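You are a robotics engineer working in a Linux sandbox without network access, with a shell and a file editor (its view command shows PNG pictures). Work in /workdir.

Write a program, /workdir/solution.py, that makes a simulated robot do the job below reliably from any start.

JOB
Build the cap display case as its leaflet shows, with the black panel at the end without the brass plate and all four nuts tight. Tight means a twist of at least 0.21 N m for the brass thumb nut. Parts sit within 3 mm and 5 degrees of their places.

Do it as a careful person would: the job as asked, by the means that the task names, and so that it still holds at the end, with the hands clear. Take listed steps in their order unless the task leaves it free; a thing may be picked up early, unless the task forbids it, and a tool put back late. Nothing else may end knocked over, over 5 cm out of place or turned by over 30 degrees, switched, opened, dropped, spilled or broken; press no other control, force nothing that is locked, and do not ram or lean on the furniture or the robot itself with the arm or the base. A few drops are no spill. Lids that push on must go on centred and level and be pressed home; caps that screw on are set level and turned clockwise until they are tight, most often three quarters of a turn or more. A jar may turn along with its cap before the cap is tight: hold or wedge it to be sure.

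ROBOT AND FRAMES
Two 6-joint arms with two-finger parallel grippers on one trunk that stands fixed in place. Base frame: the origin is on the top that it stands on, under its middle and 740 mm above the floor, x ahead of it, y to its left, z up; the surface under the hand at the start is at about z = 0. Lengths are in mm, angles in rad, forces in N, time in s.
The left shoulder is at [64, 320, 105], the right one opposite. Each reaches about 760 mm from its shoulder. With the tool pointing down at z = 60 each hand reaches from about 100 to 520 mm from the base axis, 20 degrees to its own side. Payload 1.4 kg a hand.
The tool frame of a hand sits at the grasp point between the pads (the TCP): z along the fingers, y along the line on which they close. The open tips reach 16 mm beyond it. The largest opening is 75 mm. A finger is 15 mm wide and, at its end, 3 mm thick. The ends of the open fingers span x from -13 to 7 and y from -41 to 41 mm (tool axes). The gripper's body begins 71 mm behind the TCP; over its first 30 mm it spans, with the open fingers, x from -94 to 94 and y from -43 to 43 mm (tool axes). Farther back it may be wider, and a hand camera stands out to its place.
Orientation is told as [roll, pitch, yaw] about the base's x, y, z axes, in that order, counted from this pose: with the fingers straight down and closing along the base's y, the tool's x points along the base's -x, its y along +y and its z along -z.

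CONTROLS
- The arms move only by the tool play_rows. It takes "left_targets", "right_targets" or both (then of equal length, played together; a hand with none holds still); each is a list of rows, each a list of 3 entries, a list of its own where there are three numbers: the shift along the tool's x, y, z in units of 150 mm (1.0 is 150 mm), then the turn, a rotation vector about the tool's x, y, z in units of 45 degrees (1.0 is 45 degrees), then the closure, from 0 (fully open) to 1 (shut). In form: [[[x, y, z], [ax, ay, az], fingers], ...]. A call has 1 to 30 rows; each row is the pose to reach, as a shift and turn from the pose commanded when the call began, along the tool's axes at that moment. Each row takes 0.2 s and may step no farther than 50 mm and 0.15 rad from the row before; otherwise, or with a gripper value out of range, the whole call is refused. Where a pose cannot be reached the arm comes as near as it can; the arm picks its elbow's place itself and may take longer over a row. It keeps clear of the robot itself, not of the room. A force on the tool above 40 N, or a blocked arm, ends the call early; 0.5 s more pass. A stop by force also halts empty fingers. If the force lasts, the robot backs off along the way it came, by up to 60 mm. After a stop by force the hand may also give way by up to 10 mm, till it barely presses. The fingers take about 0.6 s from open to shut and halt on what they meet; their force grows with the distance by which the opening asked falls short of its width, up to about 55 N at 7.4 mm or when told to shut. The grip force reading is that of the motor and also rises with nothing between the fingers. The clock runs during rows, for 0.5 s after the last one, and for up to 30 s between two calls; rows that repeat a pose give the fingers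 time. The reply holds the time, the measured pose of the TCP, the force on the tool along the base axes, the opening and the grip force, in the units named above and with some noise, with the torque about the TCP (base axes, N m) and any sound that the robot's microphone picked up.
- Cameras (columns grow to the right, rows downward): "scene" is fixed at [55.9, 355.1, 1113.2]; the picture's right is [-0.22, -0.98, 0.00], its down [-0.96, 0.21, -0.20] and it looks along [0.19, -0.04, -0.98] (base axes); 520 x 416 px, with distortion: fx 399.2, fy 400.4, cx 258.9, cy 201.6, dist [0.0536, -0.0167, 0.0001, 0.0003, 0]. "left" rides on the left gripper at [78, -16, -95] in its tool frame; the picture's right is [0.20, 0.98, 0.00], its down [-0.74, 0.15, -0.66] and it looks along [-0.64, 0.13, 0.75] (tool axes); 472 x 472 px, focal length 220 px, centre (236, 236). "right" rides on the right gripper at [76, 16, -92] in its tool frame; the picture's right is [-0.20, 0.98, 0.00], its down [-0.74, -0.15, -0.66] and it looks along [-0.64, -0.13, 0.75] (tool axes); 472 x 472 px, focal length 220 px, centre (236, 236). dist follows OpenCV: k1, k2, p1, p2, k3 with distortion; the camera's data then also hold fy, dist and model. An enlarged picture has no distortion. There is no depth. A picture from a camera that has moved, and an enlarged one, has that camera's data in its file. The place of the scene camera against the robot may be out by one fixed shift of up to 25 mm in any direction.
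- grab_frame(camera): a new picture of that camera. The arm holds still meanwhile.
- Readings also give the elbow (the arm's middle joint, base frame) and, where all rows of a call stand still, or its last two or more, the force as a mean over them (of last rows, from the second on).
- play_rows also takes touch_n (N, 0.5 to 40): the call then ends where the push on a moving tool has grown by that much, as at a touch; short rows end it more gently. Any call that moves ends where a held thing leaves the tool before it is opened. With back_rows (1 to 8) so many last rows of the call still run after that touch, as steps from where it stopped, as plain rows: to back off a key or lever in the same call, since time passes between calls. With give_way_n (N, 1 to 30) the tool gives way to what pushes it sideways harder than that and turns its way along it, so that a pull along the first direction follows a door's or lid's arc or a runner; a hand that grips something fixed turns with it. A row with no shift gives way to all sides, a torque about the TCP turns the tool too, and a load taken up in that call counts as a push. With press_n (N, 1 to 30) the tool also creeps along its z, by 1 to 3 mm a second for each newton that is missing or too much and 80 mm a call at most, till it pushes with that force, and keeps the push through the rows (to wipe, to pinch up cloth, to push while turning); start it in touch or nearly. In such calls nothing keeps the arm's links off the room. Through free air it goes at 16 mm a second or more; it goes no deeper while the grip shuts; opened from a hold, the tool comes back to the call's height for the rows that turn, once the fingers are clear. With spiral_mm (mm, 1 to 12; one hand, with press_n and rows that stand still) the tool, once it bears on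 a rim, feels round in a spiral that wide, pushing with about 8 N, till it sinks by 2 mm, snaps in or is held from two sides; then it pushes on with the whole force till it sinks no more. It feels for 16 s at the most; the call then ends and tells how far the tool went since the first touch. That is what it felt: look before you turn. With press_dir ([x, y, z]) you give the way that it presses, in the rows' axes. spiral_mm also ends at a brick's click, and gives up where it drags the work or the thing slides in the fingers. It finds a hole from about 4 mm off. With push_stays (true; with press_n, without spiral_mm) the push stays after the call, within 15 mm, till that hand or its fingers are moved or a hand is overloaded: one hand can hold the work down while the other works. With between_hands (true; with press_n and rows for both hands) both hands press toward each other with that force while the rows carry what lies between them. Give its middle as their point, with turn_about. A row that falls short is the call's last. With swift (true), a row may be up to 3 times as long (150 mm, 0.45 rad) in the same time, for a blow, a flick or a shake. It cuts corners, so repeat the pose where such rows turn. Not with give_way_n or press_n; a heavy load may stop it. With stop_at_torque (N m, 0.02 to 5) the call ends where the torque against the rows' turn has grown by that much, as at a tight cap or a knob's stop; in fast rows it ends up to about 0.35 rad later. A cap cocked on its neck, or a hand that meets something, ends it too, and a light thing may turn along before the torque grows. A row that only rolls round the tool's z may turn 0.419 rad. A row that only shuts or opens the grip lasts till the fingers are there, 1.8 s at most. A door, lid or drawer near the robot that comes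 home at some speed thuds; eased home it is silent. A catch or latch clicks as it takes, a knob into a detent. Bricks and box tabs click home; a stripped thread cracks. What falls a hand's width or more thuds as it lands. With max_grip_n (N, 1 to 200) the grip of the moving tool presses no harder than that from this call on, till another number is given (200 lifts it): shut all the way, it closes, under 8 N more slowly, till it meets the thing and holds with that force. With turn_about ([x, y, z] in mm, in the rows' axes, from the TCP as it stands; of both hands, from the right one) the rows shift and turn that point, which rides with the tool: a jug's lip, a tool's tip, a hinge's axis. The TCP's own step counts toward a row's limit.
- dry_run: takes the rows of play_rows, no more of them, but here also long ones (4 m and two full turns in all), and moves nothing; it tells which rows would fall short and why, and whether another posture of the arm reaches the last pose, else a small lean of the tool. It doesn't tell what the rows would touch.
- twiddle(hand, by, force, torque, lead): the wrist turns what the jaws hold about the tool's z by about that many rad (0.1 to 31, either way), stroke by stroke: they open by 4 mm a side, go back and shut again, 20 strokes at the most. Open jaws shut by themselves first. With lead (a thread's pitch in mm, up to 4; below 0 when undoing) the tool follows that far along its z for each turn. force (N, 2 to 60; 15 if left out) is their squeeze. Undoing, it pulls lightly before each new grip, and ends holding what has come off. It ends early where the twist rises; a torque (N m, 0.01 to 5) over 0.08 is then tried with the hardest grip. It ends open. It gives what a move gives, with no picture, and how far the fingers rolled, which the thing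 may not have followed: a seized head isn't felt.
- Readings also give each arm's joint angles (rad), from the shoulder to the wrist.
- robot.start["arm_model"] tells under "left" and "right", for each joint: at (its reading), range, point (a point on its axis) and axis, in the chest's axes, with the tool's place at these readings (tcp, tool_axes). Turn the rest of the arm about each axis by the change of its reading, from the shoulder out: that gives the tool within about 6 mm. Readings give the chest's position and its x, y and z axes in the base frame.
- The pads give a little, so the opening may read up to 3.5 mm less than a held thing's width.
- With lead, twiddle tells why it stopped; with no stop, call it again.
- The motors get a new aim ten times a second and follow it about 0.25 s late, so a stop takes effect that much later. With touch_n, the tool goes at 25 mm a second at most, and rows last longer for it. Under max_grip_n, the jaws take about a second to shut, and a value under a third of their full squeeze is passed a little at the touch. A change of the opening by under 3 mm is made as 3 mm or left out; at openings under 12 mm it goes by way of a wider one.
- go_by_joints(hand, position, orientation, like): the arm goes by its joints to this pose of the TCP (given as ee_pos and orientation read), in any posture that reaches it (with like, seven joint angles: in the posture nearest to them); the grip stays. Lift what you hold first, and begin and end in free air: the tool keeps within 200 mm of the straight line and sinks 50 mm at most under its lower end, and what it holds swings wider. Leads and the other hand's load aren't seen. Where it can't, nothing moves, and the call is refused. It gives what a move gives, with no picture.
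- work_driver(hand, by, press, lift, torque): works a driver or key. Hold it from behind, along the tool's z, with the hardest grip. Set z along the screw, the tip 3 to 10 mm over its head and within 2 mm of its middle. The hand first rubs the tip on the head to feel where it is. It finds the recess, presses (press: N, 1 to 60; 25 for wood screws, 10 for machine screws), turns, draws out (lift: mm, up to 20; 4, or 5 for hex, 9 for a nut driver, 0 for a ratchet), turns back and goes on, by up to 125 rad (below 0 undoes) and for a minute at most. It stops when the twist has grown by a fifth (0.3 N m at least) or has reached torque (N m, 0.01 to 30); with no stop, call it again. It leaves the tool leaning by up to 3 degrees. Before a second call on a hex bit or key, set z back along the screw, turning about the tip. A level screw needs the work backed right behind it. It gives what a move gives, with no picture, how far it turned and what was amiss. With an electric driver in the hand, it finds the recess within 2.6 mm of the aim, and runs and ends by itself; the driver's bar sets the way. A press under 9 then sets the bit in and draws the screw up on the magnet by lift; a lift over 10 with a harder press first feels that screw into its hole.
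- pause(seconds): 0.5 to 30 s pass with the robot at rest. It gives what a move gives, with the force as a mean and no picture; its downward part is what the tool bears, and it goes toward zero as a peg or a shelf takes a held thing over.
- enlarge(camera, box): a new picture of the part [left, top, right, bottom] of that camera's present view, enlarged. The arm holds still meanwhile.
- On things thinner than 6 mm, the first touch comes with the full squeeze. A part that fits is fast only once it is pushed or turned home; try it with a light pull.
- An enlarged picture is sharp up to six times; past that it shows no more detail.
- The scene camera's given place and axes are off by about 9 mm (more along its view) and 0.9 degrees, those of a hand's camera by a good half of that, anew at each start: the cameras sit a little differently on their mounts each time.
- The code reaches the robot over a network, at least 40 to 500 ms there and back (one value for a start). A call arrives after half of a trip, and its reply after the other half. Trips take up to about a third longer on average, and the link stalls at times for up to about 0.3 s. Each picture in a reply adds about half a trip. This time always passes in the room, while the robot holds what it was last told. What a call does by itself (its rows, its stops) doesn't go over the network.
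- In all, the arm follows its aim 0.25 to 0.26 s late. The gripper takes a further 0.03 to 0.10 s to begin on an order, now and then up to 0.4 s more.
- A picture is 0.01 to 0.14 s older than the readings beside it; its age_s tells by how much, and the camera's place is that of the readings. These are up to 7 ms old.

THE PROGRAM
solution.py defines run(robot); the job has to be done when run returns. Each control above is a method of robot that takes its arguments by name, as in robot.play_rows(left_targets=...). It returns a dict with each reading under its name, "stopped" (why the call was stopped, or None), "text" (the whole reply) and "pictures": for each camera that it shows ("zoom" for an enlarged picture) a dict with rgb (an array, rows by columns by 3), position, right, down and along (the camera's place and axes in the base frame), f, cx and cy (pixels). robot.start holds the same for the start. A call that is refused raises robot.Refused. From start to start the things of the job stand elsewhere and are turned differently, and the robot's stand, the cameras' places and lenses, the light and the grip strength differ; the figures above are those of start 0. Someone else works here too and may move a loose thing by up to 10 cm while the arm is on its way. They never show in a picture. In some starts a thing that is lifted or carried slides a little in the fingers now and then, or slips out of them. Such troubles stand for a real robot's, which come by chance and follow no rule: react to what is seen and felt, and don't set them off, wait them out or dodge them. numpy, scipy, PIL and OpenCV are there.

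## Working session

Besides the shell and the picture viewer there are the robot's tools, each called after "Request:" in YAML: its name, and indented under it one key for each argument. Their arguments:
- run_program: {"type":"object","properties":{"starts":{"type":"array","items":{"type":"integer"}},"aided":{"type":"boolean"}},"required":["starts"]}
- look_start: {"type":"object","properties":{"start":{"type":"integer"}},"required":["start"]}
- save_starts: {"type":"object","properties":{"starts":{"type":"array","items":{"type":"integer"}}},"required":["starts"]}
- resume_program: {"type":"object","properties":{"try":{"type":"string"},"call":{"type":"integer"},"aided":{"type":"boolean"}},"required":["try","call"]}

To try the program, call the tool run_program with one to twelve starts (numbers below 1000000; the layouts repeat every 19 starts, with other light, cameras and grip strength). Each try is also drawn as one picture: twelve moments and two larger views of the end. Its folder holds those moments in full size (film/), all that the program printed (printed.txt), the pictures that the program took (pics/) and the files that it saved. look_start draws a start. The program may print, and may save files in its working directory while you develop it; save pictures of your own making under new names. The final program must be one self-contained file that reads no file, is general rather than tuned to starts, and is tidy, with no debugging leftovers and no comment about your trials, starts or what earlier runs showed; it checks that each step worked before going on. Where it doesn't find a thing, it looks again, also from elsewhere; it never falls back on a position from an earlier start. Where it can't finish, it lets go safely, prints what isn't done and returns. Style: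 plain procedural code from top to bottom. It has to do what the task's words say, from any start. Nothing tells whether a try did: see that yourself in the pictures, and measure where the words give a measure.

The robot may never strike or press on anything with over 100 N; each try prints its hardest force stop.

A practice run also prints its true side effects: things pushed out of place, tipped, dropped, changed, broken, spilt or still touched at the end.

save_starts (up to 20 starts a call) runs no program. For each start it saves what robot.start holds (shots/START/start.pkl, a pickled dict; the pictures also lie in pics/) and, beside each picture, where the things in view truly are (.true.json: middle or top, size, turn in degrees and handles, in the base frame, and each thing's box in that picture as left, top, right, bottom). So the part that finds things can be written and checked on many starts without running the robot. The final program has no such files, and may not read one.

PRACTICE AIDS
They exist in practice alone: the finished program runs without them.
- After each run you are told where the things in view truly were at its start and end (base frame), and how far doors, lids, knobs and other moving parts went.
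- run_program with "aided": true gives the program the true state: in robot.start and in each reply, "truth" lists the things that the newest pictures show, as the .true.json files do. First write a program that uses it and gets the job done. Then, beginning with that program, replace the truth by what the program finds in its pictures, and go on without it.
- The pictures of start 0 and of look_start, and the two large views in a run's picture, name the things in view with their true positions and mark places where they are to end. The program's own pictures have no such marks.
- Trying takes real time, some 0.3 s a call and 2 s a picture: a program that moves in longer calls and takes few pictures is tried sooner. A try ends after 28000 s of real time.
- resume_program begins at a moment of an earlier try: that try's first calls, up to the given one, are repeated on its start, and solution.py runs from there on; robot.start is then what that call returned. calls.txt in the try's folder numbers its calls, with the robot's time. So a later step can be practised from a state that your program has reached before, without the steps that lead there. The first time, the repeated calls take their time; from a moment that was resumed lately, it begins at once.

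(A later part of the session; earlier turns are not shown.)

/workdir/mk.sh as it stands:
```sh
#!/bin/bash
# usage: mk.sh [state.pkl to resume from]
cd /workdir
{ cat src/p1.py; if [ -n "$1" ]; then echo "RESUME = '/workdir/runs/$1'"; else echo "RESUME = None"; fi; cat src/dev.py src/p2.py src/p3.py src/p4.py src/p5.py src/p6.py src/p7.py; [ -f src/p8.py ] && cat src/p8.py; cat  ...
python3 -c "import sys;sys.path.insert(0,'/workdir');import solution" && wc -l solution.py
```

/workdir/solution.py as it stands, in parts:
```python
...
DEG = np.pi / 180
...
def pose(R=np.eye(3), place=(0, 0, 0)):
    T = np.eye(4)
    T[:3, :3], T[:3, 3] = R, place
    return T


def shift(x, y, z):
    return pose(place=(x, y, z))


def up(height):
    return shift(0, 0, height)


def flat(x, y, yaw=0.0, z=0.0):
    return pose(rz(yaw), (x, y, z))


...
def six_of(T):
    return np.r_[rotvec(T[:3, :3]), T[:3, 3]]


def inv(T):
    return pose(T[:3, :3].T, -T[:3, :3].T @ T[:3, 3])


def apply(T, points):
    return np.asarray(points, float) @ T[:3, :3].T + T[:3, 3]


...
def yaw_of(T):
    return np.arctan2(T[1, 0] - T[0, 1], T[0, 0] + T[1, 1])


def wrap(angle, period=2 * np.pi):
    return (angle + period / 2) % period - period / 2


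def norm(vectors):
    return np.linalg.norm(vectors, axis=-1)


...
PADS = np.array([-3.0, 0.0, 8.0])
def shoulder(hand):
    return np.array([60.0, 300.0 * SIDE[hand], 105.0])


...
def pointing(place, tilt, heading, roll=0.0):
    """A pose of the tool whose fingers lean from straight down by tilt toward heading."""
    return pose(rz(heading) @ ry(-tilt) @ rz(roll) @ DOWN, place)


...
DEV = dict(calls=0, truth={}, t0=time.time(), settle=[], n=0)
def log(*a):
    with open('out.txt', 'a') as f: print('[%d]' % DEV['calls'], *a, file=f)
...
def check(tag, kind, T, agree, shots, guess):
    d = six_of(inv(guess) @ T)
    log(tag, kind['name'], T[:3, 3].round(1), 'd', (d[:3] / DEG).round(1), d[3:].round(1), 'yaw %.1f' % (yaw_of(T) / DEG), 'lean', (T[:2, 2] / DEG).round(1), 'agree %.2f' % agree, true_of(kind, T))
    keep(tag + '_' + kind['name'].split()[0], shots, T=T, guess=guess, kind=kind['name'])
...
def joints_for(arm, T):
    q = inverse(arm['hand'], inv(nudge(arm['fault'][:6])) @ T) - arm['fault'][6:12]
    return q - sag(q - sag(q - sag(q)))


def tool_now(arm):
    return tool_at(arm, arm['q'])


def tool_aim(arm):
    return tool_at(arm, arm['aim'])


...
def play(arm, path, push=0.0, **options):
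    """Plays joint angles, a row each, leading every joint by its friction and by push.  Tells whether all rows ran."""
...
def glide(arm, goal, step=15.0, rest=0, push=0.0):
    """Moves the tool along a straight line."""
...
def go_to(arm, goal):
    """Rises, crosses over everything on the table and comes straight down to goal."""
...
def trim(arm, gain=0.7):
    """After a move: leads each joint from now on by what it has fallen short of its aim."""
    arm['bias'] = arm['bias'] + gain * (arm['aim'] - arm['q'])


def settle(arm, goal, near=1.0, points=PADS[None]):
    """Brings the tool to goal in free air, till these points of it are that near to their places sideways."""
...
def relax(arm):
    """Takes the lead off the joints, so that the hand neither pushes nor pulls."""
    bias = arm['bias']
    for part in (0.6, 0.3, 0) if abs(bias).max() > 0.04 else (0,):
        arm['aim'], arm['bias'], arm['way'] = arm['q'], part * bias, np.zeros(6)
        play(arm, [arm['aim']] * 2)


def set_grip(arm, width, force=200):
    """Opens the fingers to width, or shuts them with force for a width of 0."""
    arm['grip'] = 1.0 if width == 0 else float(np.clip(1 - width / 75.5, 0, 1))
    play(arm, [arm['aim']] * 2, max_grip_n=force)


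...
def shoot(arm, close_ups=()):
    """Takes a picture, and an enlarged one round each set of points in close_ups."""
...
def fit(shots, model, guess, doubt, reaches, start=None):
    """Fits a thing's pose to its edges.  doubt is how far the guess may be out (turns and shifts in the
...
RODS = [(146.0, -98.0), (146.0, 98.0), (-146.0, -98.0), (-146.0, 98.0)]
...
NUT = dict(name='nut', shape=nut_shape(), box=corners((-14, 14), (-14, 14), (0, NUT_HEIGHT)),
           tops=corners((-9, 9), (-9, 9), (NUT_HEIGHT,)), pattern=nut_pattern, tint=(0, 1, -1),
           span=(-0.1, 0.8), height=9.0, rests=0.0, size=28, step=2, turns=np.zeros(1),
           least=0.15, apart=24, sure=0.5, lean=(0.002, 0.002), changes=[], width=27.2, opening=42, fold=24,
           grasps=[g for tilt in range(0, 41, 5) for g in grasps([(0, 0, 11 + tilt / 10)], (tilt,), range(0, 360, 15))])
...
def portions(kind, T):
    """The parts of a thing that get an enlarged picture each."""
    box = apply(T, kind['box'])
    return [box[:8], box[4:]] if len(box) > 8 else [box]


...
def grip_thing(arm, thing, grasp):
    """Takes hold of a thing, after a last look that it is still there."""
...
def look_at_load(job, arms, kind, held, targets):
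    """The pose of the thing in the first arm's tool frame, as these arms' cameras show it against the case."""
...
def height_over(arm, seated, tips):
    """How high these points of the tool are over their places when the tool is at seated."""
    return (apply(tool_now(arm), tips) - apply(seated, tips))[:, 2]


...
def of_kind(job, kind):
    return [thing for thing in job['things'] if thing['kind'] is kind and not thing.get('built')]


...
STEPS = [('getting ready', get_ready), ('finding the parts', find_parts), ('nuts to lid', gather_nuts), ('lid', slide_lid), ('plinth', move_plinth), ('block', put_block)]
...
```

Request:
resume_program:
  try: "022_start0"
  call: 1073
  aided: true

```text
start 0: the program ran to its end; ended at 1913 s after 108 calls; force stops 0; side effects: none; picture: runs/023_start0/film.png
truly, at the start (base frame, mm): case plinth middle [320.0, 211.0, 79.0], turned -90.0 degrees; slotted post middle [209.0, 619.0, 76.0], turned -90.0 degrees; slotted post middle [273.0, 619.0, 76.0], turned -90.0 degrees; slotted post middle [209.0, 555.0, 76.0], turned -90.0 degrees; slotted post middle [273.0, 555.0, 76.0], turned -90.0 degrees; short panel middle [290.0, 363.0, 67.0], turned -5.0 degrees; back panel middle [291.0, 400.0, 67.0], turned -6.0 degrees; long panel middle [297.0, 438.0, 67.0], turned -5.0 degrees; long panel middle [301.0, 476.0, 67.0], turned -5.0 degrees; cap block middle [422.0, 610.0, 41.0], turned -149.0 degrees; case lid middle [343.0, -39.0, 14.0], turned -89.0 degrees; brass thumb nut middle [228.0, -262.0, 7.0], turned 114.0 degrees; brass thumb nut middle [343.0, -258.0, 7.0], turned 48.0 degrees; brass thumb nut middle [566.0, -202.0, 7.0], turned -19.0 degrees; brass thumb nut middle [438.0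, -247.0, 7.0], turned -150.0 degrees; button tin middle [388.0, -425.0, 13.0], turned -90.0 degrees
truly, at the end (base frame, mm): case plinth middle [302.0, 99.0, 79.0], turned -76.0 degrees; slotted post middle [184.0, -31.0, 80.0], turned 104.0 degrees; slotted post middle [422.0, 228.0, 80.0], turned -77.0 degrees; slotted post middle [468.0, 38.0, 80.0], turned -167.0 degrees; slotted post middle [137.0, 160.0, 80.0], turned -167.0 degrees; short panel middle [160.0, 65.0, 84.0], turned -76.0 degrees; back panel middle [446.0, 133.0, 84.0], turned -76.0 degrees; long panel middle [327.0, 3.0, 84.0], turned 14.0 degrees; long panel middle [281.0, 194.0, 84.0], turned 14.0 degrees; cap block middle [336.0, 107.0, 65.0], turned 76.0 degrees; case lid middle [304.0, 100.0, 158.0], turned -76.0 degrees; brass thumb nut middle [257.0, 40.0, 154.0], turned 128.0 degrees; brass thumb nut middle [234.0, 134.0, 154.0], turned 64.0 degrees; brass thumb nut middle [347.0, 162.0, 154.0], turned -10.0 degrees; brass thumb nut middle [375.0, 67.0, 154.0], turned -122.0 degrees; thimble middle [235.0, -425.0, 11.0], turned -90.0 degrees
calls 1181 real 260
```

```bash
cd /workdir && cut -c1-200 runs/023_start0/out.txt
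```

```text
[1073] STEP 13 panel
[1073] grasp long panel 0.14 tilt 36
[1079] hover long panel [293.1 471.4 126.8] d [0.5 0.  0. ] [-0.  -1.2 -0. ] yaw -5.3 lean [-0.5 -4. ] agree 0.86 err[ 3. -1.]
[1085] gripped 2.5 [-0.13  0.16 -0.02  1.52  0.41  1.2 ]
[1086] lifted [-3.16 -1.63 -8.59] [-0.2  0.5 -1.4] 2.5
[1095] case_left plinth [299.4  99.2   0. ] d [0.  0.1 0.1] [ 1.4 -0.  -0. ] yaw 14.0 lean [ 0. -0.] agree 0.69 err[-3. -0.]
[1100] case_right plinth [298.8  96.8   0.7] d [-0.   0.  -0.3] [ 0.3 -2.2  0.6] yaw 13.6 lean [-0.  0.] agree 0.62 err[-3.  2.]
[1100] held long panel [274.6 193.5 273.4] d [-0.3 -0.   0.1] [1.  0.4 1.6] yaw 13.9 lean [-0.3  0.5] agree 0.88 err[-0. -1.]
[1100] own long panel [273.9 193.  272. ] d [-0.1 -0.5  0. ] [0.2 0.  0.2] yaw 13.9 lean [-0.7  0.2] agree 0.85 err[-0. -1.]
[1112] corner 0 (0, 0) [[-0.6, 0.7, -6.7], [-0.4, 0.0, 3.8]] [ 1.  -0.4  0.2]
[1114] pushed [[0.8, -1.2, -10.5], [1.2, 0.2, 4.6]] [ 0.9  1.2 -2.3]
[1118] corner 1 (np.float64(-1.194342971521388), 0) [[0.9, -0.2, -14.1], [1.0, 0.7, -7.6]] [-0.5 -0.2 -1.1]
[1118] lower 112.4 [[0.8, 0.0, 105.9], [0.7, 0.8, 112.4]] [-0.5 -0.2 -1.1] 2.5
[1119] lower 89.2 [[0.5, 0.3, 89.2], [0.4, 0.5, 89.2]] [ 1.2 -0.9  0.3] 2.5
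[1120] lower 65.3 [[0.4, 0.3, 64.8], [0.5, 0.2, 65.3]] [ 0.9 -1.1 -0.7] 2.5
[1121] lower 42.9 [[0.8, -0.1, 42.9], [0.8, 0.0, 42.8]] [1.3 0.  0.1] 2.5
[1122] lower 19.4 [[0.5, 0.1, 19.4], [0.5, 0.3, 19.4]] [ 1.2  0.3 -0.2] 2.5
[1123] lower 0.4 [[0.7, -0.2, 0.4], [0.7, -0.0, 0.4]] [2.3 0.1 3.4] 2.5
[1139] locate long panel [275.1 192.6 141.9] d [-0.   0.2 -0.2] [ 0.3 -1.6 -1.1] yaw 13.6 lean [0.2 0.1] agree 0.86 err[1. 2.]
[1139] CHECKPOINT 14 real 218 s
[1139] STEP 14 lid
[1140] grasp lid 0.27 tilt 30
[1146] hover lid [ 351.7 -155.4    0.2] d [-0.  -0.   0.1] [-0.2  0.9 -0.1] yaw 5.8 lean [0.1 0.1] agree 0.93 err[-3.  0.]
[1149] gripped 26.7 [ 0.18  0.05 -0.16 -0.18 -0.62 -0.23]
[1150] lifted [-14.76  -6.61 -15.53] [ 0.2  0.6 -7.1] 26.7
[1160] case_right plinth [297.7 100.6   1.3] d [ 0.3  0.  -0.2] [0.  1.7 1.2] yaw 13.7 lean [ 0.  -0.3] agree 0.54 err[-2. -1.]
[1160] held lid [295.   99.4 162.6] d [ 1.2 -1.5  0.2] [-0.8  0.8 -1.5] yaw 13.9 lean [-0.8 -1.4] agree 0.91 err[-1. -0.]
[1163] lower 18.2 [[0.8, 0.6, 17.6], [0.7, 0.6, 17.7], [0.7, 0.6, 18.2], [0.7, 0.6, 18.2]] [-1.9 -2.3 -5.7] 26.7
[1164] lower 7.0 [[0.7, -0.5, 3.4], [0.6, -0.5, 4.9], [0.7, -0.3, 5.5], [0.6, -0.3, 7.0]] [ 0.7  2.8 -3.8] 26.7
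[1164] lower 7.0 [[0.7, -0.5, 3.4], [0.6, -0.5, 4.9], [0.7, -0.3, 5.5], [0.6, -0.3, 7.0]] [ 0.7  2.8 -3.8] 26.7
[1165] lower 0.2 [[1.2, 0.4, -1.0], [1.2, 0.5, -0.4], [1.2, 0.4, -0.4], [1.2, 0.4, 0.2]] [ 0.9  2.  -2. ] 26.7
[1180] locate lid [298.9 100.9 144.1] d [-0.  0. -0.] [1.4 1.8 0.1] yaw 13.8 lean [-0. -0.] agree 0.69 err[-1. -1.]
[1181] CHECKPOINT 15 real 260 s
[1181] STEP 15 exp
[1181] 14.999999999999998 []
[1181] 20.0 []
[1181] 25.0 [ 15.  10.   5.   0.  -5. -10. -15.]
[1181] 29.999999999999996 [ 40.  35.  30.  25.  20.  15.  10.   5.   0.  -5. -10. -15. -20. -25. -30. -35. -40.]
[1181] 35.0 [ 50.  45.  40.  35.  30.  25.  20.  15.  10.   5.   0.  -5. -10. -15. -20. -25. -30. -35. -40. -45. -50.]
[1181] 40.0 [ 55.  50.  45.  40.  35.  30.  25.  20.  15.  10.   5.   0.  -5. -10. -15. -20. -25. -30. -35. -40. -45. -50. -55.]
[1181] (146.0, -98.0) 40.0
[1181] 14.999999999999998 [ 55.  50.  45.  40.  35.  30.  25.  20.  15.  10.   5.   0.  -5. -10. -15. -20. -25. -30. -35. -40. -45. -50. -55.]
[1181] 20.0 [ 55.  50.  45.  40.  35.  30.  25.  20.  15.  10.   5.   0.  -5. -10. -15. -20. -25. -30. -35. -40. -45. -50. -55.]
[1181] 25.0 [ 55.  50.  45.  40.  35.  30.  25.  20.  15.  10.   5.   0.  -5. -10. -15. -20. -25. -30. -35. -40. -45. -50. -55.]
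[1181] 29.999999999999996 [ 55.  50.  45.  40.  35.  30.  25.  20.  15.  10.   5.   0.  -5. -10. -15. -20. -25. -30. -35. -40. -45. -50. -55.]
[1181] 35.0 [ 55.  50.  45.  40.  35.  30.  25.  20.  15.  10.   5.   0.  -5. -10. -15. -20. -25. -30. -35. -40. -45. -50. -55.]
[1181] 40.0 [ 55.  50.  45.  40.  35.  30.  25.  20.  15.  10.   5.   0.  -5. -10. -15. -20. -25. -30. -35. -40. -45. -50. -55.]
[1181] (146.0, 98.0) 14.999999999999998
[1181] 14.999999999999998 [ 35.  30.  25.  20.  15.  10.   5.   0.  -5. -10. -15. -20. -25. -30. -35. -40. -45. -50. -55.]
[1181] 20.0 [ 30.  25.  20.  15.  10.   5.   0.  -5. -10. -15. -20. -25. -30. -35. -40. -45. -50. -55.]
[1181] 25.0 [ 30.  25.  20.  15.  10.   5.   0.  -5. -10. -15. -20. -25. -30. -35. -40. -45. -50. -55.]
[1181] 29.999999999999996 [ 30.  25.  20.  15.  10.   5.   0.  -5. -10. -15. -20. -25. -30. -35. -40. -45. -50. -55.]
[1181] 35.0 [ 30.  25.  20.  15.  10.   5.   0.  -5. -10. -15. -20. -25. -30. -35. -40. -45. -50. -55.]
[1181] 40.0 [ 30.  25.  20.  15.  10.   5.   0.  -5. -10. -15. -20. -25. -30. -35. -40. -45. -50. -55.]
[1181] (-146.0, -98.0) 14.999999999999998
[1181] 14.999999999999998 [ 45.  40.  35.  30.  25.  20.  15.  10.   5.   0.  -5. -10. -15. -20. -25. -30. -35. -40.]
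[1181] 20.0 [ 50.  45.  40.  35.  30.  25.  20.  15.  10.   5.   0.  -5. -10. -15. -20. -25. -30. -35. -40. -45.]
[1181] 25.0 [ 50.  45.  40.  35.  30.  25.  20.  15.  10.   5.   0.  -5. -10. -15. -20. -25. -30. -35. -40. -45.]
[1181] 29.999999999999996 [ 50.  45.  40.  35.  30.  25.  20.  15.  10.   5.   0.  -5. -10. -15. -20. -25. -30. -35. -40. -45.]
[1181] 35.0 [ 50.  45.  40.  35.  30.  25.  20.  15.  10.   5.   0.  -5. -10. -15. -20. -25. -30. -35. -40. -45.]
[1181] 40.0 [ 45.  40.  35.  30.  25.  20.  15.  10.   5.   0.  -5. -10. -15. -20. -25. -30. -35. -40.]
[1181] (-146.0, 98.0) 20.0
[1181] CHECKPOINT 16 real 260 s
```

```bash
cd /workdir && cat > src/e3.py <<'EOF'
def nut_grasp(tilt, heading):
    return pointing((0, 0, 11 + tilt / DEG / 10), tilt, heading) @ shift(*-PADS)
def exp(job):
    arm = job['left']; case = job['case']['pose']
    rod = RODS[1]; tilt = 20 * DEG
    seat = flat(*apply(case, (*rod, 0))[:2], 0, 147.2)
    bearing = np.arctan2(*(seat[:3, 3] - shoulder('left'))[1::-1])
    nut = min(of_kind(job, NUT), key=lambda n: norm((n['pose'] - seat)[:3, 3]))
    nut['pose'] = pose(place=nut['pose'][:3, 3])
    b2 = np.arctan2(*(nut['pose'][:3, 3] - shoulder('left'))[1::-1])
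    grasp = nut_grasp(tilt, b2)
    grip_thing(arm, nut, grasp)
    held = inv(grasp); arm['load'] = apply(held, NUT['box'])
    glide(arm, up(30) @ tool_aim(arm), 6, rest=1); trim(arm)
    S = seat @ nut_grasp(tilt, bearing)
    go_to(arm, up(24) @ S); trim(arm); settle(arm, up(22) @ S, 2)
    held = look_at_load(job, [arm], NUT, held, [apply(up(11) @ seat, (0, 0, 0))])
    log('held', six_of(grasp @ held) * [57, 57, 57, 1, 1, 1])
    seated = seat @ flat(0, 0, bearing - b2) @ inv(held); tips = apply(held, np.zeros((1, 3)))
    settle(arm, up(14) @ seated, 0.5, tips)
    for h in (9, 5, 1, -3):
        glide(arm, up(h) @ seated, 3, rest=1)
        log(h, apply(tool_now(arm), tips) - seat[:3, 3], arm['force'], arm['torque'], DEV['last']['text'][-100:] if DEV['last'].get('stopped') else '')
    def look(tag):
        T0 = up(height) @ seat
        shot = shoot(arm, portions(NUT, T0))
        T, agree, _ = fit([shot], NUT['shape'], T0, [0.03, 0.03, 0.01, 0.7, 0.7, 5], (5, 3, 2, 1.5))
        check(tag, NUT, T, agree, [shot], T0)
        log('truth', [(t['centre'], t['yaw']) for t in DEV['truth']['brass thumb nut'] if norm(np.array(t['centre'][:2]) - seat[:2, 3]) < 20])
        return T[2, 3] - seat[2, 3]
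    height = height_over(arm, seated, tips)[0]
    look('set')
    first = 0
    for k in range(14):
        for a, b in ((first, 20), (20, -15), (-15, -50)) if k else ((0, -25), (-25, -50)):
            path = [joints_for(arm, up(height - 3) @ seat @ nut_grasp(tilt, bearing + h * DEG)) for h in np.linspace(a, b, 7)]
            play(arm, path)
            log(k, b, (tool_now(arm) @ inv(nut_grasp(tilt, bearing + b * DEG)))[:3, 3] - seat[:3, 3], arm['force'], arm['torque'], arm['width'], [v for kk, v in DEV['last'].items() if 'sound' in kk])
            if abs(arm['torque'][2]) > 0.3: break
        tight = abs(arm['torque'][2]) > 0.3
        relax(arm)
        set_grip(arm, 38)
        first = 50
        height = look('stroke')
        if tight: break
        play(arm, [joints_for(arm, up(height + 1) @ seat @ nut_grasp(tilt, bearing + h * DEG)) for h in np.linspace(-50, first, 14)])
        settle(arm, up(height) @ seat @ nut_grasp(tilt, bearing + first * DEG), 1.2)
        set_grip(arm, 0, 15)
STEPS += [('exp', exp)]
EOF
./mk.sh 023_start0/state15.pkl; cat src/e3.py >> solution.py
```

```text
1425 solution.py
```

Request:
resume_program:
  try: "023_start0"
  call: 1181
  aided: true

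```text
start 0: the program ran to its end; ended at 2192 s after 198 calls; force stops 0; side effects: case nut2 is still touched; picture: runs/024_start0/film.png
truly, at the start (base frame, mm): case plinth middle [320.0, 211.0, 79.0], turned -90.0 degrees; slotted post middle [209.0, 619.0, 76.0], turned -90.0 degrees; slotted post middle [273.0, 619.0, 76.0], turned -90.0 degrees; slotted post middle [209.0, 555.0, 76.0], turned -90.0 degrees; slotted post middle [273.0, 555.0, 76.0], turned -90.0 degrees; short panel middle [290.0, 363.0, 67.0], turned -5.0 degrees; back panel middle [291.0, 400.0, 67.0], turned -6.0 degrees; long panel middle [297.0, 438.0, 67.0], turned -5.0 degrees; long panel middle [301.0, 476.0, 67.0], turned -5.0 degrees; cap block middle [422.0, 610.0, 41.0], turned -149.0 degrees; case lid middle [343.0, -39.0, 14.0], turned -89.0 degrees; brass thumb nut middle [228.0, -262.0, 7.0], turned 114.0 degrees; brass thumb nut middle [343.0, -258.0, 7.0], turned 48.0 degrees; brass thumb nut middle [566.0, -202.0, 7.0], turned -19.0 degrees; brass thumb nut middle [438.0, -247.0, 7.0], turned -150.0 degrees; button tin middle [388.0, -425.0, 13.0], turned -90.0 degrees
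truly, at the end (base frame, mm): case plinth middle [302.0, 99.0, 79.0], turned -76.0 degrees; slotted post middle [184.0, -31.0, 80.0], turned 104.0 degrees; slotted post middle [422.0, 228.0, 80.0], turned -77.0 degrees; slotted post middle [468.0, 38.0, 80.0], turned -167.0 degrees; slotted post middle [137.0, 160.0, 80.0], turned -167.0 degrees; short panel middle [160.0, 65.0, 84.0], turned -76.0 degrees; back panel middle [446.0, 133.0, 84.0], turned -76.0 degrees; long panel middle [327.0, 3.0, 84.0], turned 14.0 degrees; long panel middle [281.0, 194.0, 84.0], turned 14.0 degrees; cap block middle [336.0, 107.0, 65.0], turned 76.0 degrees; case lid middle [304.0, 100.0, 158.0], turned -76.0 degrees; brass thumb nut middle [257.0, 40.0, 154.0], turned 128.0 degrees; brass thumb nut middle [234.0, 134.0, 154.0], turned 64.0 degrees; brass thumb nut middle [422.0, 228.0, 156.0], turned 151.0 degrees; brass thumb nut middle [375.0, 67.0, 154.0], turned -122.0 degrees; display case leaflet middle [630.0, 206.0, 133.0], turned -91.0 degrees
calls 1379 real 365
```

```bash
cd /workdir && cut -c1-200 runs/024_start0/out.txt
```

```text
[1181] STEP 15 exp
[1186] hover nut [342.6 162.2 147.5] d [-0. -0.  0.] [-2.6  2.5 -0.1] yaw 0.0 lean [-0.  0.] agree 0.64 err[-1. -1.]
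[1192] gripped 25.4 [ 0.17 -0.04  0.11  0.96 -0.61 -0.  ]
[1200] case_left plinth [296.5  98.1   0.2] d [ 0.  -0.  -0.1] [-1.7 -0.5  0.1] yaw 13.8 lean [-0.1 -0. ] agree 0.34 err[-0.  1.]
[1200] held nut [416.3 230.1 169.6] d [-0.1  0.1 -0. ] [0.5 0.5 1. ] yaw 15.4 lean [ 0.3 -0.3] agree 0.72 err[ 0. -2.]
[1200] held [-0.11  0.02 -0.01  0.53  0.4   1.83]
[1204] 9 [[-0.36  0.51  9.72]] [ 1.5 -0.5  0.4] [0.   0.03 0.  ] 
[1205] 5 [[-0.18  0.58  8.34]] [ 2.1 -0.2  2.8] [0.19 0.12 0.01] 
[1206] 1 [[-0.1   0.44  8.15]] [ 1.3 -1.1  4.4] [ 0.27  0.16 -0.04] 
[1207] -3 [[0.02 0.31 7.86]] [ 0.6 -0.1  6.2] [ 0.21  0.16 -0.03] 
[1209] set nut [416.2 228.9 153.5] d [ 0.3 -0.5  0. ] [-0.1 -0.2 -1.6] yaw 0.0 lean [-0.5 -0.3] agree 0.65 err[ 1. -2.]
[1209] truth [([422.0, 228.0, 160.0], 9.0)]
[1210] 0 -25 [-0.1   0.46  5.92] [-1.1  1.  -2.5] [-0.09  0.06  0.05] 25.1 []
[1211] 0 -50 [-0.05 -0.13  6.19] [-0.1  1.  -0.6] [-0.27  0.1   0.03] 25.1 []
[1215] stroke nut [415.5 228.9 154.6] d [ 0.1 -0.5 -0. ] [-0.8 -0.2 -0.5] yaw -0.0 lean [-0.5 -0.1] agree 0.69 err[ 1. -2.]
[1215] truth [([422.0, 228.0, 160.0], -40.0)]
[1221] 1 20 [-0.2  -0.16  5.79] [ 1.  -0.8  2.8] [0.02 0.02 0.05] 26.7 []
[1222] 1 -15 [ 0.05 -0.03  5.37] [-2.2  0.1 -0.2] [ 0.02 -0.04  0.08] 26.7 []
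[1223] 1 -50 [-0.04 -0.08  5.3 ] [-1.   0.6  0.5] [ 0.01 -0.03  0.06] 26.4 []
[1227] stroke nut [415.8 229.  154.1] d [-0.2 -0.3 -0. ] [-0.5 -0.  -0.5] yaw -0.0 lean [-0.3  0.2] agree 0.74 err[ 1. -2.]
[1227] truth [([422.0, 228.0, 160.0], -135.0)]
[1235] 2 20 [-0.71 -0.22  6.39] [ 2.  -1.2  3.5] [-0.03 -0.03  0.06] 27.3 []
[1236] 2 -15 [-0.48  0.14  5.68] [-0.7  0.6 -1.5] [ 0.09 -0.03  0.06] 27.3 []
[1237] 2 -50 [-0.04  0.33  5.9 ] [-2.3 -0.5 -0.1] [ 0.01 -0.05  0.05] 27.3 []
[1241] stroke nut [415.6 228.8 153.8] d [-0.1 -0.3 -0. ] [-0.7 -0.3 -0.2] yaw -0.0 lean [-0.3  0.1] agree 0.74 err[ 1. -2.]
[1241] truth [([422.0, 228.0, 159.0], 126.0)]
[1249] 3 20 [ 0.   -0.3   5.38] [-0.3  0.   1.7] [ 0.01 -0.01  0.09] 27.6 []
[1250] 3 -15 [0.16 0.2  5.08] [-1.7  0.8  0.9] [0.01 0.01 0.07] 27.3 []
[1251] 3 -50 [0.4  0.13 5.01] [-1.8  0.3  0.5] [0.01 0.04 0.06] 27.3 []
[1255] stroke nut [415.9 228.9 153.4] d [-0.3 -0.2 -0. ] [-0.4 -0.2 -0.5] yaw -0.0 lean [-0.2  0.3] agree 0.77 err[ 1. -2.]
[1255] truth [([422.0, 228.0, 159.0], 26.0)]
[1261] 4 20 [-0.7  -0.01  4.07] [-0.3 -1.8  3.2] [ 0.11 -0.03  0.06] 26.7 []
[1262] 4 -15 [-0.46  0.19  3.88] [-2.6 -0.4  0.9] [ 0.06 -0.07  0.02] 26.7 []
[1263] 4 -50 [-0.06  0.31  3.9 ] [-2.5  0.  -0.7] [ 0.   -0.09  0.05] 26.7 []
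[1267] stroke nut [415.8 228.8 153.1] d [-0.2 -0.3 -0. ] [-0.5 -0.3 -0.2] yaw -0.0 lean [-0.3  0.2] agree 0.75 err[ 1. -2.]
[1267] truth [([422.0, 228.0, 159.0], -74.0)]
[1271] 5 20 [-0.44 -0.43  5.48] [0.9 0.  2.4] [-0.09 -0.06  0.08] 25.7 []
[1272] 5 -15 [-0.26 -0.12  4.88] [-4.2  1.   0.2] [ 0.   -0.11  0.08] 25.7 []
[1273] 5 -50 [-0.14 -0.41  5.05] [-1.4  0.  -0.2] [-0.13  0.16  0.03] 25.7 []
[1277] stroke nut [415.7 228.5 153. ] d [-0.1 -0.3 -0. ] [-0.6 -0.5 -0.1] yaw -0.0 lean [-0.3  0.1] agree 0.75 err[ 1. -1.]
[1277] truth [([422.0, 228.0, 158.0], -173.0)]
[1284] 6 20 [-0.88 -0.68  5.88] [ 1.8 -0.7  2.6] [ 0.07 -0.04  0.07] 25.7 []
[1285] 6 -15 [-0.71  0.51  5.28] [-2.3  0.4  0.7] [-0.06 -0.04  0.08] 25.7 []
[1286] 6 -50 [-0.02  0.45  5.19] [-2.6  0.8  0. ] [-0.01 -0.02  0.01] 25.7 []
[1290] stroke nut [415.7 228.8 152.6] d [-0.1 -0.3 -0. ] [-0.5 -0.3 -0.4] yaw -0.0 lean [-0.3  0.1] agree 0.74 err[ 1. -2.]
[1290] truth [([422.0, 228.0, 158.0], 97.0)]
[1298] 7 20 [-0.55 -0.27  5.48] [ 1.4 -0.9  2.6] [0.12 0.07 0.04] 26.0 []
[1299] 7 -15 [-0.68  0.35  4.68] [-2.9  0.4  0.1] [-0.02 -0.08  0.07] 25.7 []
[1300] 7 -50 [-0.29  0.22  4.98] [-0.9  1.1  1.3] [-0.03  0.03  0.08] 25.7 []
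[1304] stroke nut [415.7 228.6 152.4] d [-0.1 -0.4 -0. ] [-0.6 -0.4 -0.3] yaw -0.0 lean [-0.4  0.1] agree 0.76 err[ 1. -1.]
[1304] truth [([422.0, 228.0, 158.0], 7.0)]
[1311] 8 20 [-0.06 -0.23  4.49] [ 2.2 -0.3  1.9] [0.   0.07 0.05] 26.7 []
[1312] 8 -15 [-1.37  0.76  3.98] [-3.6  0.5 -1. ] [ 0.   -0.08  0.  ] 25.7 []
[1313] 8 -50 [-0.58  1.1   3.68] [-1.6  1.4  0. ] [-0.1   0.04  0.05] 25.7 []
[1317] stroke nut [415.7 228.7 152.2] d [-0.  -0.4 -0. ] [-0.6 -0.4 -0.1] yaw -0.0 lean [-0.4  0. ] agree 0.75 err[ 1. -2.]
[1317] truth [([422.0, 228.0, 158.0], -84.0)]
[1324] 9 20 [-0.19 -0.28  3.17] [ 1.5 -0.2  2.4] [-0.06  0.04  0.03] 26.7 []
[1325] 9 -15 [ 0.2  -0.17  2.77] [-1.6  0.5  0.9] [-0.09 -0.02  0.1 ] 26.7 []
[1326] 9 -50 [ 0.99 -1.41  2.41] [-0.2 -0.4  0.4] [0.05 0.01 0.08] 25.7 []
[1330] stroke nut [416.  228.9 151.6] d [-0.2 -0.4 -0. ] [-0.2 -0.2 -0.6] yaw -0.0 lean [-0.4  0.2] agree 0.74 err[ 1. -2.]
[1330] truth [([422.0, 228.0, 157.0], -174.0)]
[1336] 10 20 [ 0.32 -0.21  2.78] [ 1.3 -0.4  1.6] [-0.05 -0.07  0.06] 26.7 []
[1337] 10 -15 [ 0.56 -0.14  2.37] [-2.9  0.7  0.4] [-0.07  0.    0.01] 26.7 []
[1338] 10 -50 [ 0.23 -0.27  2.67] [-0.7 -0.6  1. ] [-0.01  0.04  0.07] 26.4 []
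[1342] stroke nut [415.8 228.6 151.5] d [-0.1 -0.4 -0. ] [-0.5 -0.4 -0.1] yaw -0.0 lean [-0.4  0.1] agree 0.74 err[ 1. -1.]
[1342] truth [([422.0, 228.0, 157.0], 90.0)]
[1350] 11 20 [ 0.21 -0.25  3.78] [1.2 0.3 0.9] [-0.06  0.02  0.06] 27.3 []
[1351] 11 -15 [ 0.37 -0.07  3.28] [-1.9 -0.3  0.2] [-0.01  0.    0.05] 27.3 []
[1352] 11 -50 [ 0.25 -0.59  3.29] [-2.9 -0.6  0.2] [ 0.01 -0.08  0.04] 27.3 []
[1356] stroke nut [415.8 228.7 151.6] d [-0.1 -0.7 -0. ] [-0.4 -0.4  0.1] yaw -0.0 lean [-0.7  0.1] agree 0.71 err[ 1. -1.]
[1356] truth [([422.0, 228.0, 157.0], -9.0)]
[1360] 12 20 [-0.54 -0.44  3.8 ] [-0.1  0.4  2.4] [-0.09  0.03  0.02] 27.6 []
[1361] 12 -15 [-0.27  0.21  3.27] [-3.3  0.1  0.2] [ 0.03 -0.08  0.08] 27.6 []
[1362] 12 -50 [-0.07  0.12  3.16] [-2.8 -0.3  0.5] [ 0.01 -0.01  0.06] 27.6 []
[1366] stroke nut [415.6 228.7 151.1] d [-0.1 -0.5 -0. ] [-0.7 -0.3 -0.5] yaw -0.0 lean [-0.5  0.1] agree 0.71 err[ 1. -2.]
[1366] truth [([422.0, 228.0, 157.0], -109.0)]
[1370] 13 20 [-0.21 -0.45  2.5 ] [2.6 0.4 3. ] [0.02 0.07 0.07] 26.7 []
[1371] 13 -15 [0.05 0.15 1.98] [-1.3 -0.6 -0.6] [0.02 0.01 0.04] 26.7 []
[1372] 13 -50 [ 0.28 -0.45  1.85] [-1.5 -0.1  0.8] [-0.02  0.16  0.04] 26.7 []
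[1376] stroke nut [415.6 228.8 150.8] d [-0.2 -0.4 -0. ] [-0.6 -0.3 -0.3] yaw -0.0 lean [-0.4  0.2] agree 0.75 err[ 1. -2.]
[1376] truth [([422.0, 228.0, 156.0], 151.0)]
[1379] CHECKPOINT 16 real 365 s
```

```bash
cd /workdir && cat > src/e3.py <<'EOF'
def nut_grasp(tilt, heading):
    return pointing((0, 0, 11 + tilt / DEG / 10), tilt, heading) @ shift(*-PADS)
def swing(arm, axis, tilt, headings):
    play(arm, [joints_for(arm, axis @ nut_grasp(tilt, h)) for h in [*headings, headings[-1]]])
def exp(job):
    arm = job['left']; case = job['case']['pose']
    rod = RODS[1]; tilt = 20 * DEG
    seat = flat(*apply(case, (*rod, 0))[:2], 0, 147.2)
    bearing = np.arctan2(*(seat[:3, 3] - shoulder('left'))[1::-1])
    H = bearing + np.linspace(50, -50, 14) * DEG
    def truth():
        arm['robot'].grab_frame(camera='left')
        return [(t['centre'], t['yaw']) for t in DEV['truth']['brass thumb nut'] if norm(np.array(t['centre'][:2]) - seat[:2, 3]) < 20]
    height = 3.3
    for k in range(20):
        swing(arm, up(height) @ seat, tilt, H)
        height = max(height - 100 / 360, 0)
        twist = arm['torque'][2]
        log(k, '%.1f' % height, (tool_now(arm) @ inv(nut_grasp(tilt, H[-1])))[:3, 3] - seat[:3, 3], arm['force'], arm['torque'], arm['width'], truth() if height < 1.2 else '')
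        set_grip(arm, 38)
        swing(arm, up(height) @ seat, tilt, H[::-1])
        log('   back', (tool_now(arm) @ inv(nut_grasp(tilt, H[0])))[:3, 3] - seat[:3, 3])
        trim(arm, 0.4)
        if twist > 0.17: break
        set_grip(arm, 0, 8)
    for k in range(2):
        set_grip(arm, 0)
        for h in bearing + np.arange(50, -45, -3) * DEG:
            swing(arm, seat, tilt, [h])
            log('%.0f' % ((h - bearing) / DEG), 'is %.1f' % (wrap(yaw_of(tool_now(arm) @ inv(nut_grasp(tilt, bearing)))) / DEG), arm['force'], arm['torque'], arm['width'], truth())
        relax(arm); set_grip(arm, 38); log(truth()); swing(arm, seat, tilt, H[::-1])
STEPS += [('exp', None), ('exp', exp)]
EOF
./mk.sh 024_start0/state16.pkl; cat src/e3.py >> solution.py
```

```text
1425 solution.py
```

Request:
resume_program:
  try: "024_start0"
  call: 1379
  aided: true

```text
start 0: the program ran to its end; ended at 2489 s after 238 calls; force stops 0; side effects: none; picture: runs/025_start0/film.png
truly, at the start (base frame, mm): case plinth middle [320.0, 211.0, 79.0], turned -90.0 degrees; slotted post middle [209.0, 619.0, 76.0], turned -90.0 degrees; slotted post middle [273.0, 619.0, 76.0], turned -90.0 degrees; slotted post middle [209.0, 555.0, 76.0], turned -90.0 degrees; slotted post middle [273.0, 555.0, 76.0], turned -90.0 degrees; short panel middle [290.0, 363.0, 67.0], turned -5.0 degrees; back panel middle [291.0, 400.0, 67.0], turned -6.0 degrees; long panel middle [297.0, 438.0, 67.0], turned -5.0 degrees; long panel middle [301.0, 476.0, 67.0], turned -5.0 degrees; cap block middle [422.0, 610.0, 41.0], turned -149.0 degrees; case lid middle [343.0, -39.0, 14.0], turned -89.0 degrees; brass thumb nut middle [228.0, -262.0, 7.0], turned 114.0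 degrees; brass thumb nut middle [343.0, -258.0, 7.0], turned 48.0 degrees; brass thumb nut middle [566.0, -202.0, 7.0], turned -19.0 degrees; brass thumb nut middle [438.0, -247.0, 7.0], turned -150.0 degrees; button tin middle [388.0, -425.0, 13.0], turned -90.0 degrees
truly, at the end (base frame, mm): case plinth middle [302.0, 99.0, 79.0], turned -76.0 degrees; slotted post middle [184.0, -31.0, 80.0], turned 104.0 degrees; slotted post middle [422.0, 229.0, 80.0], turned -77.0 degrees; slotted post middle [468.0, 38.0, 80.0], turned -167.0 degrees; slotted post middle [137.0, 160.0, 80.0], turned -167.0 degrees; short panel middle [160.0, 65.0, 84.0], turned -76.0 degrees; back panel middle [446.0, 134.0, 84.0], turned -76.0 degrees; long panel middle [327.0, 3.0, 84.0], turned 14.0 degrees; long panel middle [281.0, 194.0, 84.0], turned 14.0 degrees; cap block middle [336.0, 108.0, 65.0], turned 76.0 degrees; case lid middle [304.0, 100.0, 158.0], turned -76.0 degrees; brass thumb nut middle [257.0, 41.0, 154.0], turned 128.0 degrees; brass thumb nut middle [234.0, 135.0, 154.0], turned 64.0 degrees; brass thumb nut middle [422.0, 229.0, 154.0], turned -58.0 degrees; brass thumb nut middle [375.0, 67.0, 154.0], turned -122.0 degrees; display case leaflet middle [630.0, 206.0, 133.0], turned -91.0 degrees
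calls 1617 real 596
```

```bash
cd /workdir && cut -c1-200 runs/025_start0/out.txt
```

```text
[1379] STEP 16 exp
[1380] 0 3.0 [-0.25  0.74  0.87] [-2.   0.6 -2. ] [-0.02  0.08  0.07] 25.7 
[1382]    back [-0.81 -0.73  2.  ]
[1384] 1 2.7 [-0.75  1.7   1.69] [-3.   0.  -0.1] [ 0.08 -0.08  0.03] 25.7 
[1386]    back [ 0.35 -0.8   2.59]
[1388] 2 2.5 [-0.57  1.15  1.6 ] [-2.8 -0.6 -0.5] [ 0.07 -0.07  0.06] 25.7 
[1390]    back [-0.07 -0.26  0.97]
[1392] 3 2.2 [0.11 0.28 1.08] [-0.5 -0.3 -0.6] [0.03 0.02 0.04] 25.7 
[1394]    back [0.09 0.18 2.28]
[1396] 4 1.9 [0.02 0.08 1.8 ] [-3.1 -1.3  0.1] [ 0.02 -0.08  0.07] 25.7 
[1398]    back [-0.77 -0.26  0.9 ]
[1400] 5 1.6 [-0.47  1.04  1.57] [-2.  -0.6 -0.5] [ 0.02 -0.01  0.02] 25.7 
[1402]    back [-0.18  1.38  2.72]
[1404] 6 1.4 [ 0.24 -0.24  1.98] [-1.   0.7 -0.5] [0.04 0.01 0.04] 25.7 
[1406]    back [ 0.65 -0.52  1.28]
[1409] 7 1.1 [0.04 0.17 0.78] [-0.6  0.3 -0.3] [0.   0.01 0.06] 25.7 [([422.0, 229.0, 154.0], 142.0)]
[1411]    back [ 0.06 -0.53  0.6 ]
[1414] 8 0.8 [-0.33  0.34  0.09] [-2.9 -0.6  0.4] [ 0.04 -0.1   0.04] 25.7 [([422.0, 228.0, 154.0], 52.0)]
[1416]    back [0.82 0.64 1.4 ]
[1419] 9 0.5 [ 0.55 -0.77  0.8 ] [-1.7 -1.2  0.2] [ 0.06 -0.05  0.08] 27.6 [([422.0, 228.0, 154.0], -13.0)]
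[1421]    back [-1.4  -0.55  0.8 ]
[1424] 10 0.2 [ 0.66 -1.09  1.  ] [-2.4 -0.6  0.2] [-0.01 -0.01  0.14] 27.6 [([422.0, 228.0, 154.0], -22.0)]
[1426]    back [ 0.85 -0.15 -0.62]
[1428] STOPPED play_rows stopped in row 15 (left hand): the held thing left the tool; the commanded pose is now the measured one
[1430] 11 0.0 [-0.89  1.35  0.6 ] [ 0.2  0.1 -1.2] [ 0.01 -0.03  0.03] 27.3 [([422.0, 228.0, 154.0], -23.0)]
[1432]    back [-0.07  0.35 -1.1 ]
[1434] STOPPED play_rows stopped in row 14 (left hand): the held thing left the tool; the commanded pose is now the measured one
[1436] 12 0.0 [ 0.83 -0.41  0.06] [ 0.3  0.8 -0.5] [ 0.   -0.07  0.04] 27.0 [([422.0, 228.0, 154.0], -23.0)]
[1438]    back [-0.97  0.97  0.59]
[1441] 13 0.0 [-0.42  0.87 -0.91] [-1.6  1.5  0.1] [0.   0.04 0.12] 27.3 [([422.0, 228.0, 154.0], -24.0)]
[1443]    back [-0.72 -0.44 -1.21]
[1445] STOPPED play_rows stopped in row 14 (left hand): the held thing left the tool; the commanded pose is now the measured one
[1447] 14 0.0 [ 0.33 -0.12 -0.62] [ 0.1 -0.1 -0.4] [ 0.06 -0.03 -0.01] 27.0 [([422.0, 228.0, 154.0], -25.0)]
[1449]    back [-0.8   0.23 -0.2 ]
[1452] 15 0.0 [ 0.66 -0.27 -0.6 ] [-2.5 -0.5 -0.8] [ 0.04 -0.09  0.13] 27.3 [([422.0, 228.0, 154.0], -25.0)]
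[1454]    back [-0.39  0.06  0.48]
[1457] 16 0.0 [ 0.3  -0.49 -1.09] [-3.3 -0.3 -0.6] [ 0.06 -0.12  0.14] 27.3 [([422.0, 228.0, 154.0], -25.0)]
[1459]    back [0.94 0.56 0.9 ]
[1461] STOPPED play_rows stopped in row 14 (left hand): the held thing left the tool; the commanded pose is now the measured one
[1463] 17 0.0 [ 0.36 -0.86 -0.43] [0.4 0.4 0.1] [-0.03 -0.01  0.03] 27.0 [([422.0, 228.0, 154.0], -26.0)]
[1465]    back [-0.05 -0.11 -0.81]
[1467] STOPPED play_rows stopped in row 9 (left hand): the held thing left the tool; the commanded pose is now the measured one
[1469] 18 0.0 [ 0.56 -0.3  -1.23] [-0.4 -0.6  0.4] [ 0.02  0.01 -0.03] 27.0 [([422.0, 228.0, 154.0], -26.0)]
[1471]    back [-0.99  0.35  0.08]
[1473] STOPPED play_rows stopped in row 9 (left hand): the held thing left the tool; the commanded pose is now the measured one
[1475] 19 0.0 [ 1.61 -0.06 -1.14] [-0.3  0.1 -0.3] [ 0.02 -0.02  0.06] 27.6 [([422.0, 228.0, 154.0], -26.0)]
[1477]    back [-0.97  1.31 -0.3 ]
[1481] 50 is 50.3 [-0.9  2.1  0.5] [-0.43 -0.09  0.03] 25.4 [([422.0, 229.0, 154.0], -26.0)]
[1483] 47 is 49.1 [ 0.9 -1.8  1.5] [0.28 0.08 0.37] 25.4 [([422.0, 229.0, 154.0], -27.0)]
[1485] 44 is 47.2 [-0.2 -0.2  0.7] [-0.16 -0.23  0.43] 25.4 [([422.0, 229.0, 154.0], -29.0)]
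[1487] 41 is 44.5 [-0.7 -0.3  1.5] [-0.12 -0.24  0.52] 25.4 [([422.0, 229.0, 154.0], -31.0)]
[1489] 38 is 41.6 [-0.1 -0.1  1. ] [-0.08  0.    0.48] 25.4 [([422.0, 229.0, 154.0], -34.0)]
[1491] 35 is 38.8 [ 1.3 -1.9  2.6] [0.3  0.09 0.67] 25.4 [([422.0, 229.0, 154.0], -37.0)]
[1493] 32 is 36.6 [ 1.6 -2.1  0.8] [0.11 0.01 0.71] 25.4 [([422.0, 229.0, 154.0], -39.0)]
[1495] 29 is 33.8 [ 0.4 -2.1  0.2] [ 0.31 -0.02  0.74] 25.4 [([422.0, 229.0, 154.0], -42.0)]
[1497] 26 is 31.0 [ 1.1 -1.5  2.1] [ 0.02 -0.1   0.78] 25.4 [([422.0, 229.0, 154.0], -44.0)]
[1499] 23 is 28.3 [ 0.5 -1.3  0.4] [0.05 0.   0.81] 25.4 [([422.0, 229.0, 154.0], -46.0)]
[1501] 20 is 25.6 [ 2.3 -1.7  1.3] [-0.03  0.07  0.86] 25.4 [([422.0, 229.0, 154.0], -48.0)]
[1503] 17 is 22.4 [ 1.4 -1.1  2.3] [0.18 0.07 0.89] 25.7 [([422.0, 229.0, 154.0], -49.0)]
[1505] 14 is 19.2 [ 0.6 -1.2  0.5] [-0.07  0.09  0.75] 26.0 [([422.0, 229.0, 154.0], -50.0)]
[1507] 11 is 15.9 [ 2.4 -1.5  1.1] [0.03 0.09 0.73] 26.4 [([422.0, 229.0, 154.0], -50.0)]
[1509] 8 is 11.9 [ 1.7 -1.3 -0.8] [0.03 0.13 0.6 ] 26.7 [([422.0, 229.0, 154.0], -51.0)]
[1511] 5 is 8.7 [ 1.9 -0.2  0.6] [-0.01  0.08  0.59] 26.7 [([422.0, 229.0, 154.0], -51.0)]
[1513] 2 is 5.6 [ 0.5 -0.8  0.8] [0.07 0.01 0.49] 26.7 [([422.0, 229.0, 154.0], -51.0)]
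[1515] -1 is 2.1 [ 0.4 -1.7  0.5] [0.18 0.03 0.45] 26.7 [([422.0, 229.0, 154.0], -51.0)]
[1517] -4 is -1.5 [ 1.5 -1.2  0.8] [0.13 0.09 0.38] 26.7 [([422.0, 229.0, 154.0], -52.0)]
[1519] -7 is -5.3 [ 1.8 -2.1 -0.3] [ 0.18 -0.01  0.29] 26.4 [([422.0, 229.0, 154.0], -52.0)]
[1521] -10 is -8.9 [ 1.4 -0.5 -0.5] [0.09 0.02 0.18] 26.0 [([422.0, 229.0, 154.0], -52.0)]
[1523] -13 is -12.1 [-1.4 -0.6  0.3] [ 0.   -0.04  0.07] 25.7 [([422.0, 229.0, 154.0], -52.0)]
[1525] -16 is -15.5 [ 1.5 -2.1  0.9] [ 0.13 -0.03  0.13] 25.1 [([422.0, 229.0, 154.0], -52.0)]
[1527] -19 is -17.2 [-1.9 -1.3 -1.1] [0.21 0.08 0.3 ] 24.8 [([422.0, 229.0, 154.0], -52.0)]
[1529] -22 is -19.0 [-2.3 -2.1 -2.8] [0.07 0.07 0.56] 24.8 [([422.0, 229.0, 154.0], -52.0)]
[1531] -25 is -20.9 [-0.3 -2.3 -0.5] [0.15 0.06 0.75] 25.1 [([422.0, 229.0, 154.0], -52.0)]
[1533] -28 is -23.0 [ 0.1 -2.4 -1.2] [0.18 0.07 0.85] 25.1 [([422.0, 229.0, 154.0], -53.0)]
[1535] -31 is -26.2 [-0.2 -3.1 -0.3] [0.23 0.   0.84] 25.4 [([422.0, 229.0, 154.0], -53.0)]
[1537] -34 is -29.6 [ 0.1 -3.   0.3] [ 0.33 -0.08  0.82] 25.7 [([422.0, 229.0, 154.0], -54.0)]
[1539] -37 is -33.3 [-1.2 -3.5 -0.8] [ 0.26 -0.04  0.72] 26.0 [([422.0, 229.0, 154.0], -54.0)]
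[1541] -40 is -36.7 [-1.4 -2.7 -2.2] [ 0.13 -0.06  0.63] 26.4 [([422.0, 229.0, 154.0], -54.0)]
[1543] -43 is -39.8 [-1.  -2.   0.4] [0.07 0.01 0.64] 26.4 [([422.0, 229.0, 154.0], -55.0)]
[1546] [([422.0, 229.0, 154.0], -55.0)]
[1550] 50 is 50.0 [-1.9  1.7  1.4] [-0.1  -0.14 -0.02] 26.7 [([422.0, 229.0, 154.0], -55.0)]
[1552] 47 is 49.3 [ 2.6 -2.4  2.2] [0.23 0.27 0.42] 26.7 [([422.0, 229.0, 154.0], -55.0)]
[1554] 44 is 46.8 [ 1.9 -1.1  1.5] [-0.09 -0.07  0.46] 26.7 [([422.0, 229.0, 154.0], -55.0)]
[1556] 41 is 43.7 [ 0.6 -0.7  1.2] [0.03 0.   0.43] 26.7 [([422.0, 229.0, 154.0], -55.0)]
[1558] 38 is 40.6 [1.2 0.  1.1] [-0.12 -0.06  0.31] 26.7 [([422.0, 229.0, 154.0], -55.0)]
[1560] 35 is 36.6 [ 1.3 -0.3  0.9] [-0.08 -0.01  0.18] 26.4 [([422.0, 229.0, 154.0], -55.0)]
[1562] 32 is 33.2 [ 1.3 -1.7  0.2] [0.13 0.1  0.15] 26.0 [([422.0, 229.0, 154.0], -55.0)]
[1564] 29 is 29.4 [ 1.5 -0.4  1.2] [ 0.1   0.06 -0.01] 25.7 [([422.0, 229.0, 154.0], -55.0)]
[1566] 26 is 26.7 [ 0.4 -0.6  1. ] [-0.1  -0.1   0.01] 25.1 [([422.0, 229.0, 154.0], -55.0)]
[1568] 23 is 24.8 [ 2.1 -0.6  0.1] [0.04 0.03 0.23] 24.8 [([422.0, 229.0, 154.0], -55.0)]
[1570] 20 is 23.2 [ 1.9 -1.7 -0.5] [0.19 0.12 0.48] 24.8 [([422.0, 229.0, 154.0], -55.0)]
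[1572] 17 is 21.1 [ 2.1 -2.3 -0.2] [0.33 0.08 0.71] 24.8 [([422.0, 229.0, 154.0], -55.0)]
[1574] 14 is 19.1 [ 3.2 -1.7 -1. ] [0.14 0.19 0.81] 25.1 [([422.0, 229.0, 154.0], -56.0)]
[1576] 11 is 16.3 [ 3.1 -2.3  0.6] [0.18 0.19 0.84] 25.4 [([422.0, 229.0, 154.0], -56.0)]
[1578] 8 is 12.9 [ 2.8 -2.7 -0.1] [0.4  0.12 0.83] 25.7 [([422.0, 229.0, 154.0], -57.0)]
[1580] 5 is 9.4 [ 2.9 -3.7  0.8] [0.47 0.04 0.8 ] 26.0 [([422.0, 229.0, 154.0], -57.0)]
[1582] 2 is 6.2 [ 4.9 -3.2  1.4] [0.25 0.18 0.72] 26.0 [([422.0, 229.0, 154.0], -57.0)]
[1584] -1 is 2.7 [ 1.6 -2.2  0.1] [ 0.32 -0.03  0.66] 26.4 [([422.0, 229.0, 154.0], -58.0)]
[1585] STOPPED play_rows stopped in row 2 (left hand): the held thing left the tool; the commanded pose is now the measured one
[1587] -4 is -4.0 [ 0.  -0.5 -0.2] [-0.04  0.   -0.01] 0.0 [([422.0, 229.0, 154.0], -58.0)]
[1589] -7 is -7.2 [ 4.5 -1.1  1.5] [-0.02 -0.06  0.04] 0.0 [([422.0, 229.0, 154.0], -58.0)]
[1591] -10 is -9.9 [ 3.7 -0.7  1.2] [ 0.02 -0.06  0.04] 0.0 [([422.0, 229.0, 154.0], -58.0)]
[1593] -13 is -13.3 [ 2.3 -2.2  0.3] [-0.02 -0.06  0.04] 0.0 [([422.0, 229.0, 154.0], -58.0)]
[1595] -16 is -16.0 [ 0.9 -1.5 -1.5] [ 0.   -0.07  0.02] 0.0 [([422.0, 229.0, 154.0], -58.0)]
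[1597] -19 is -19.4 [ 1.3 -2.4  0.6] [ 0.02 -0.04  0.03] 0.0 [([422.0, 229.0, 154.0], -58.0)]
[1599] -22 is -22.3 [ 0.8 -2.   0.5] [-0.03 -0.05  0.03] 0.0 [([422.0, 229.0, 154.0], -58.0)]
[1601] -25 is -25.6 [ 0.9 -1.1 -0.2] [-0.03 -0.07  0.07] 0.0 [([422.0, 229.0, 154.0], -58.0)]
[1603] -28 is -28.5 [ 1.1 -1.7 -1.2] [ 0.02 -0.05  0.04] 0.0 [([422.0, 229.0, 154.0], -58.0)]
[1605] -31 is -31.5 [ 2.1 -1.6 -0.4] [ 0.01 -0.05  0.05] 0.0 [([422.0, 229.0, 154.0], -58.0)]
[1607] -34 is -34.7 [ 1.9 -2.2 -0.7] [-0.03 -0.04  0.01] 0.0 [([422.0, 229.0, 154.0], -58.0)]
[1609] -37 is -37.8 [ 1.1 -1.8 -1.6] [ 0.   -0.05 -0.02] 0.0 [([422.0, 229.0, 154.0], -58.0)]
[1611] -40 is -40.6 [ 0.9 -1.5 -1.3] [-0.04 -0.07  0.02] 0.0 [([422.0, 229.0, 154.0], -58.0)]
[1613] -43 is -43.8 [ 0.4 -1.7  0. ] [ 0.01 -0.07  0.01] 0.0 [([422.0, 229.0, 154.0], -58.0)]
[1616] [([422.0, 229.0, 154.0], -58.0)]
[1617] CHECKPOINT 17 real 596 s
```

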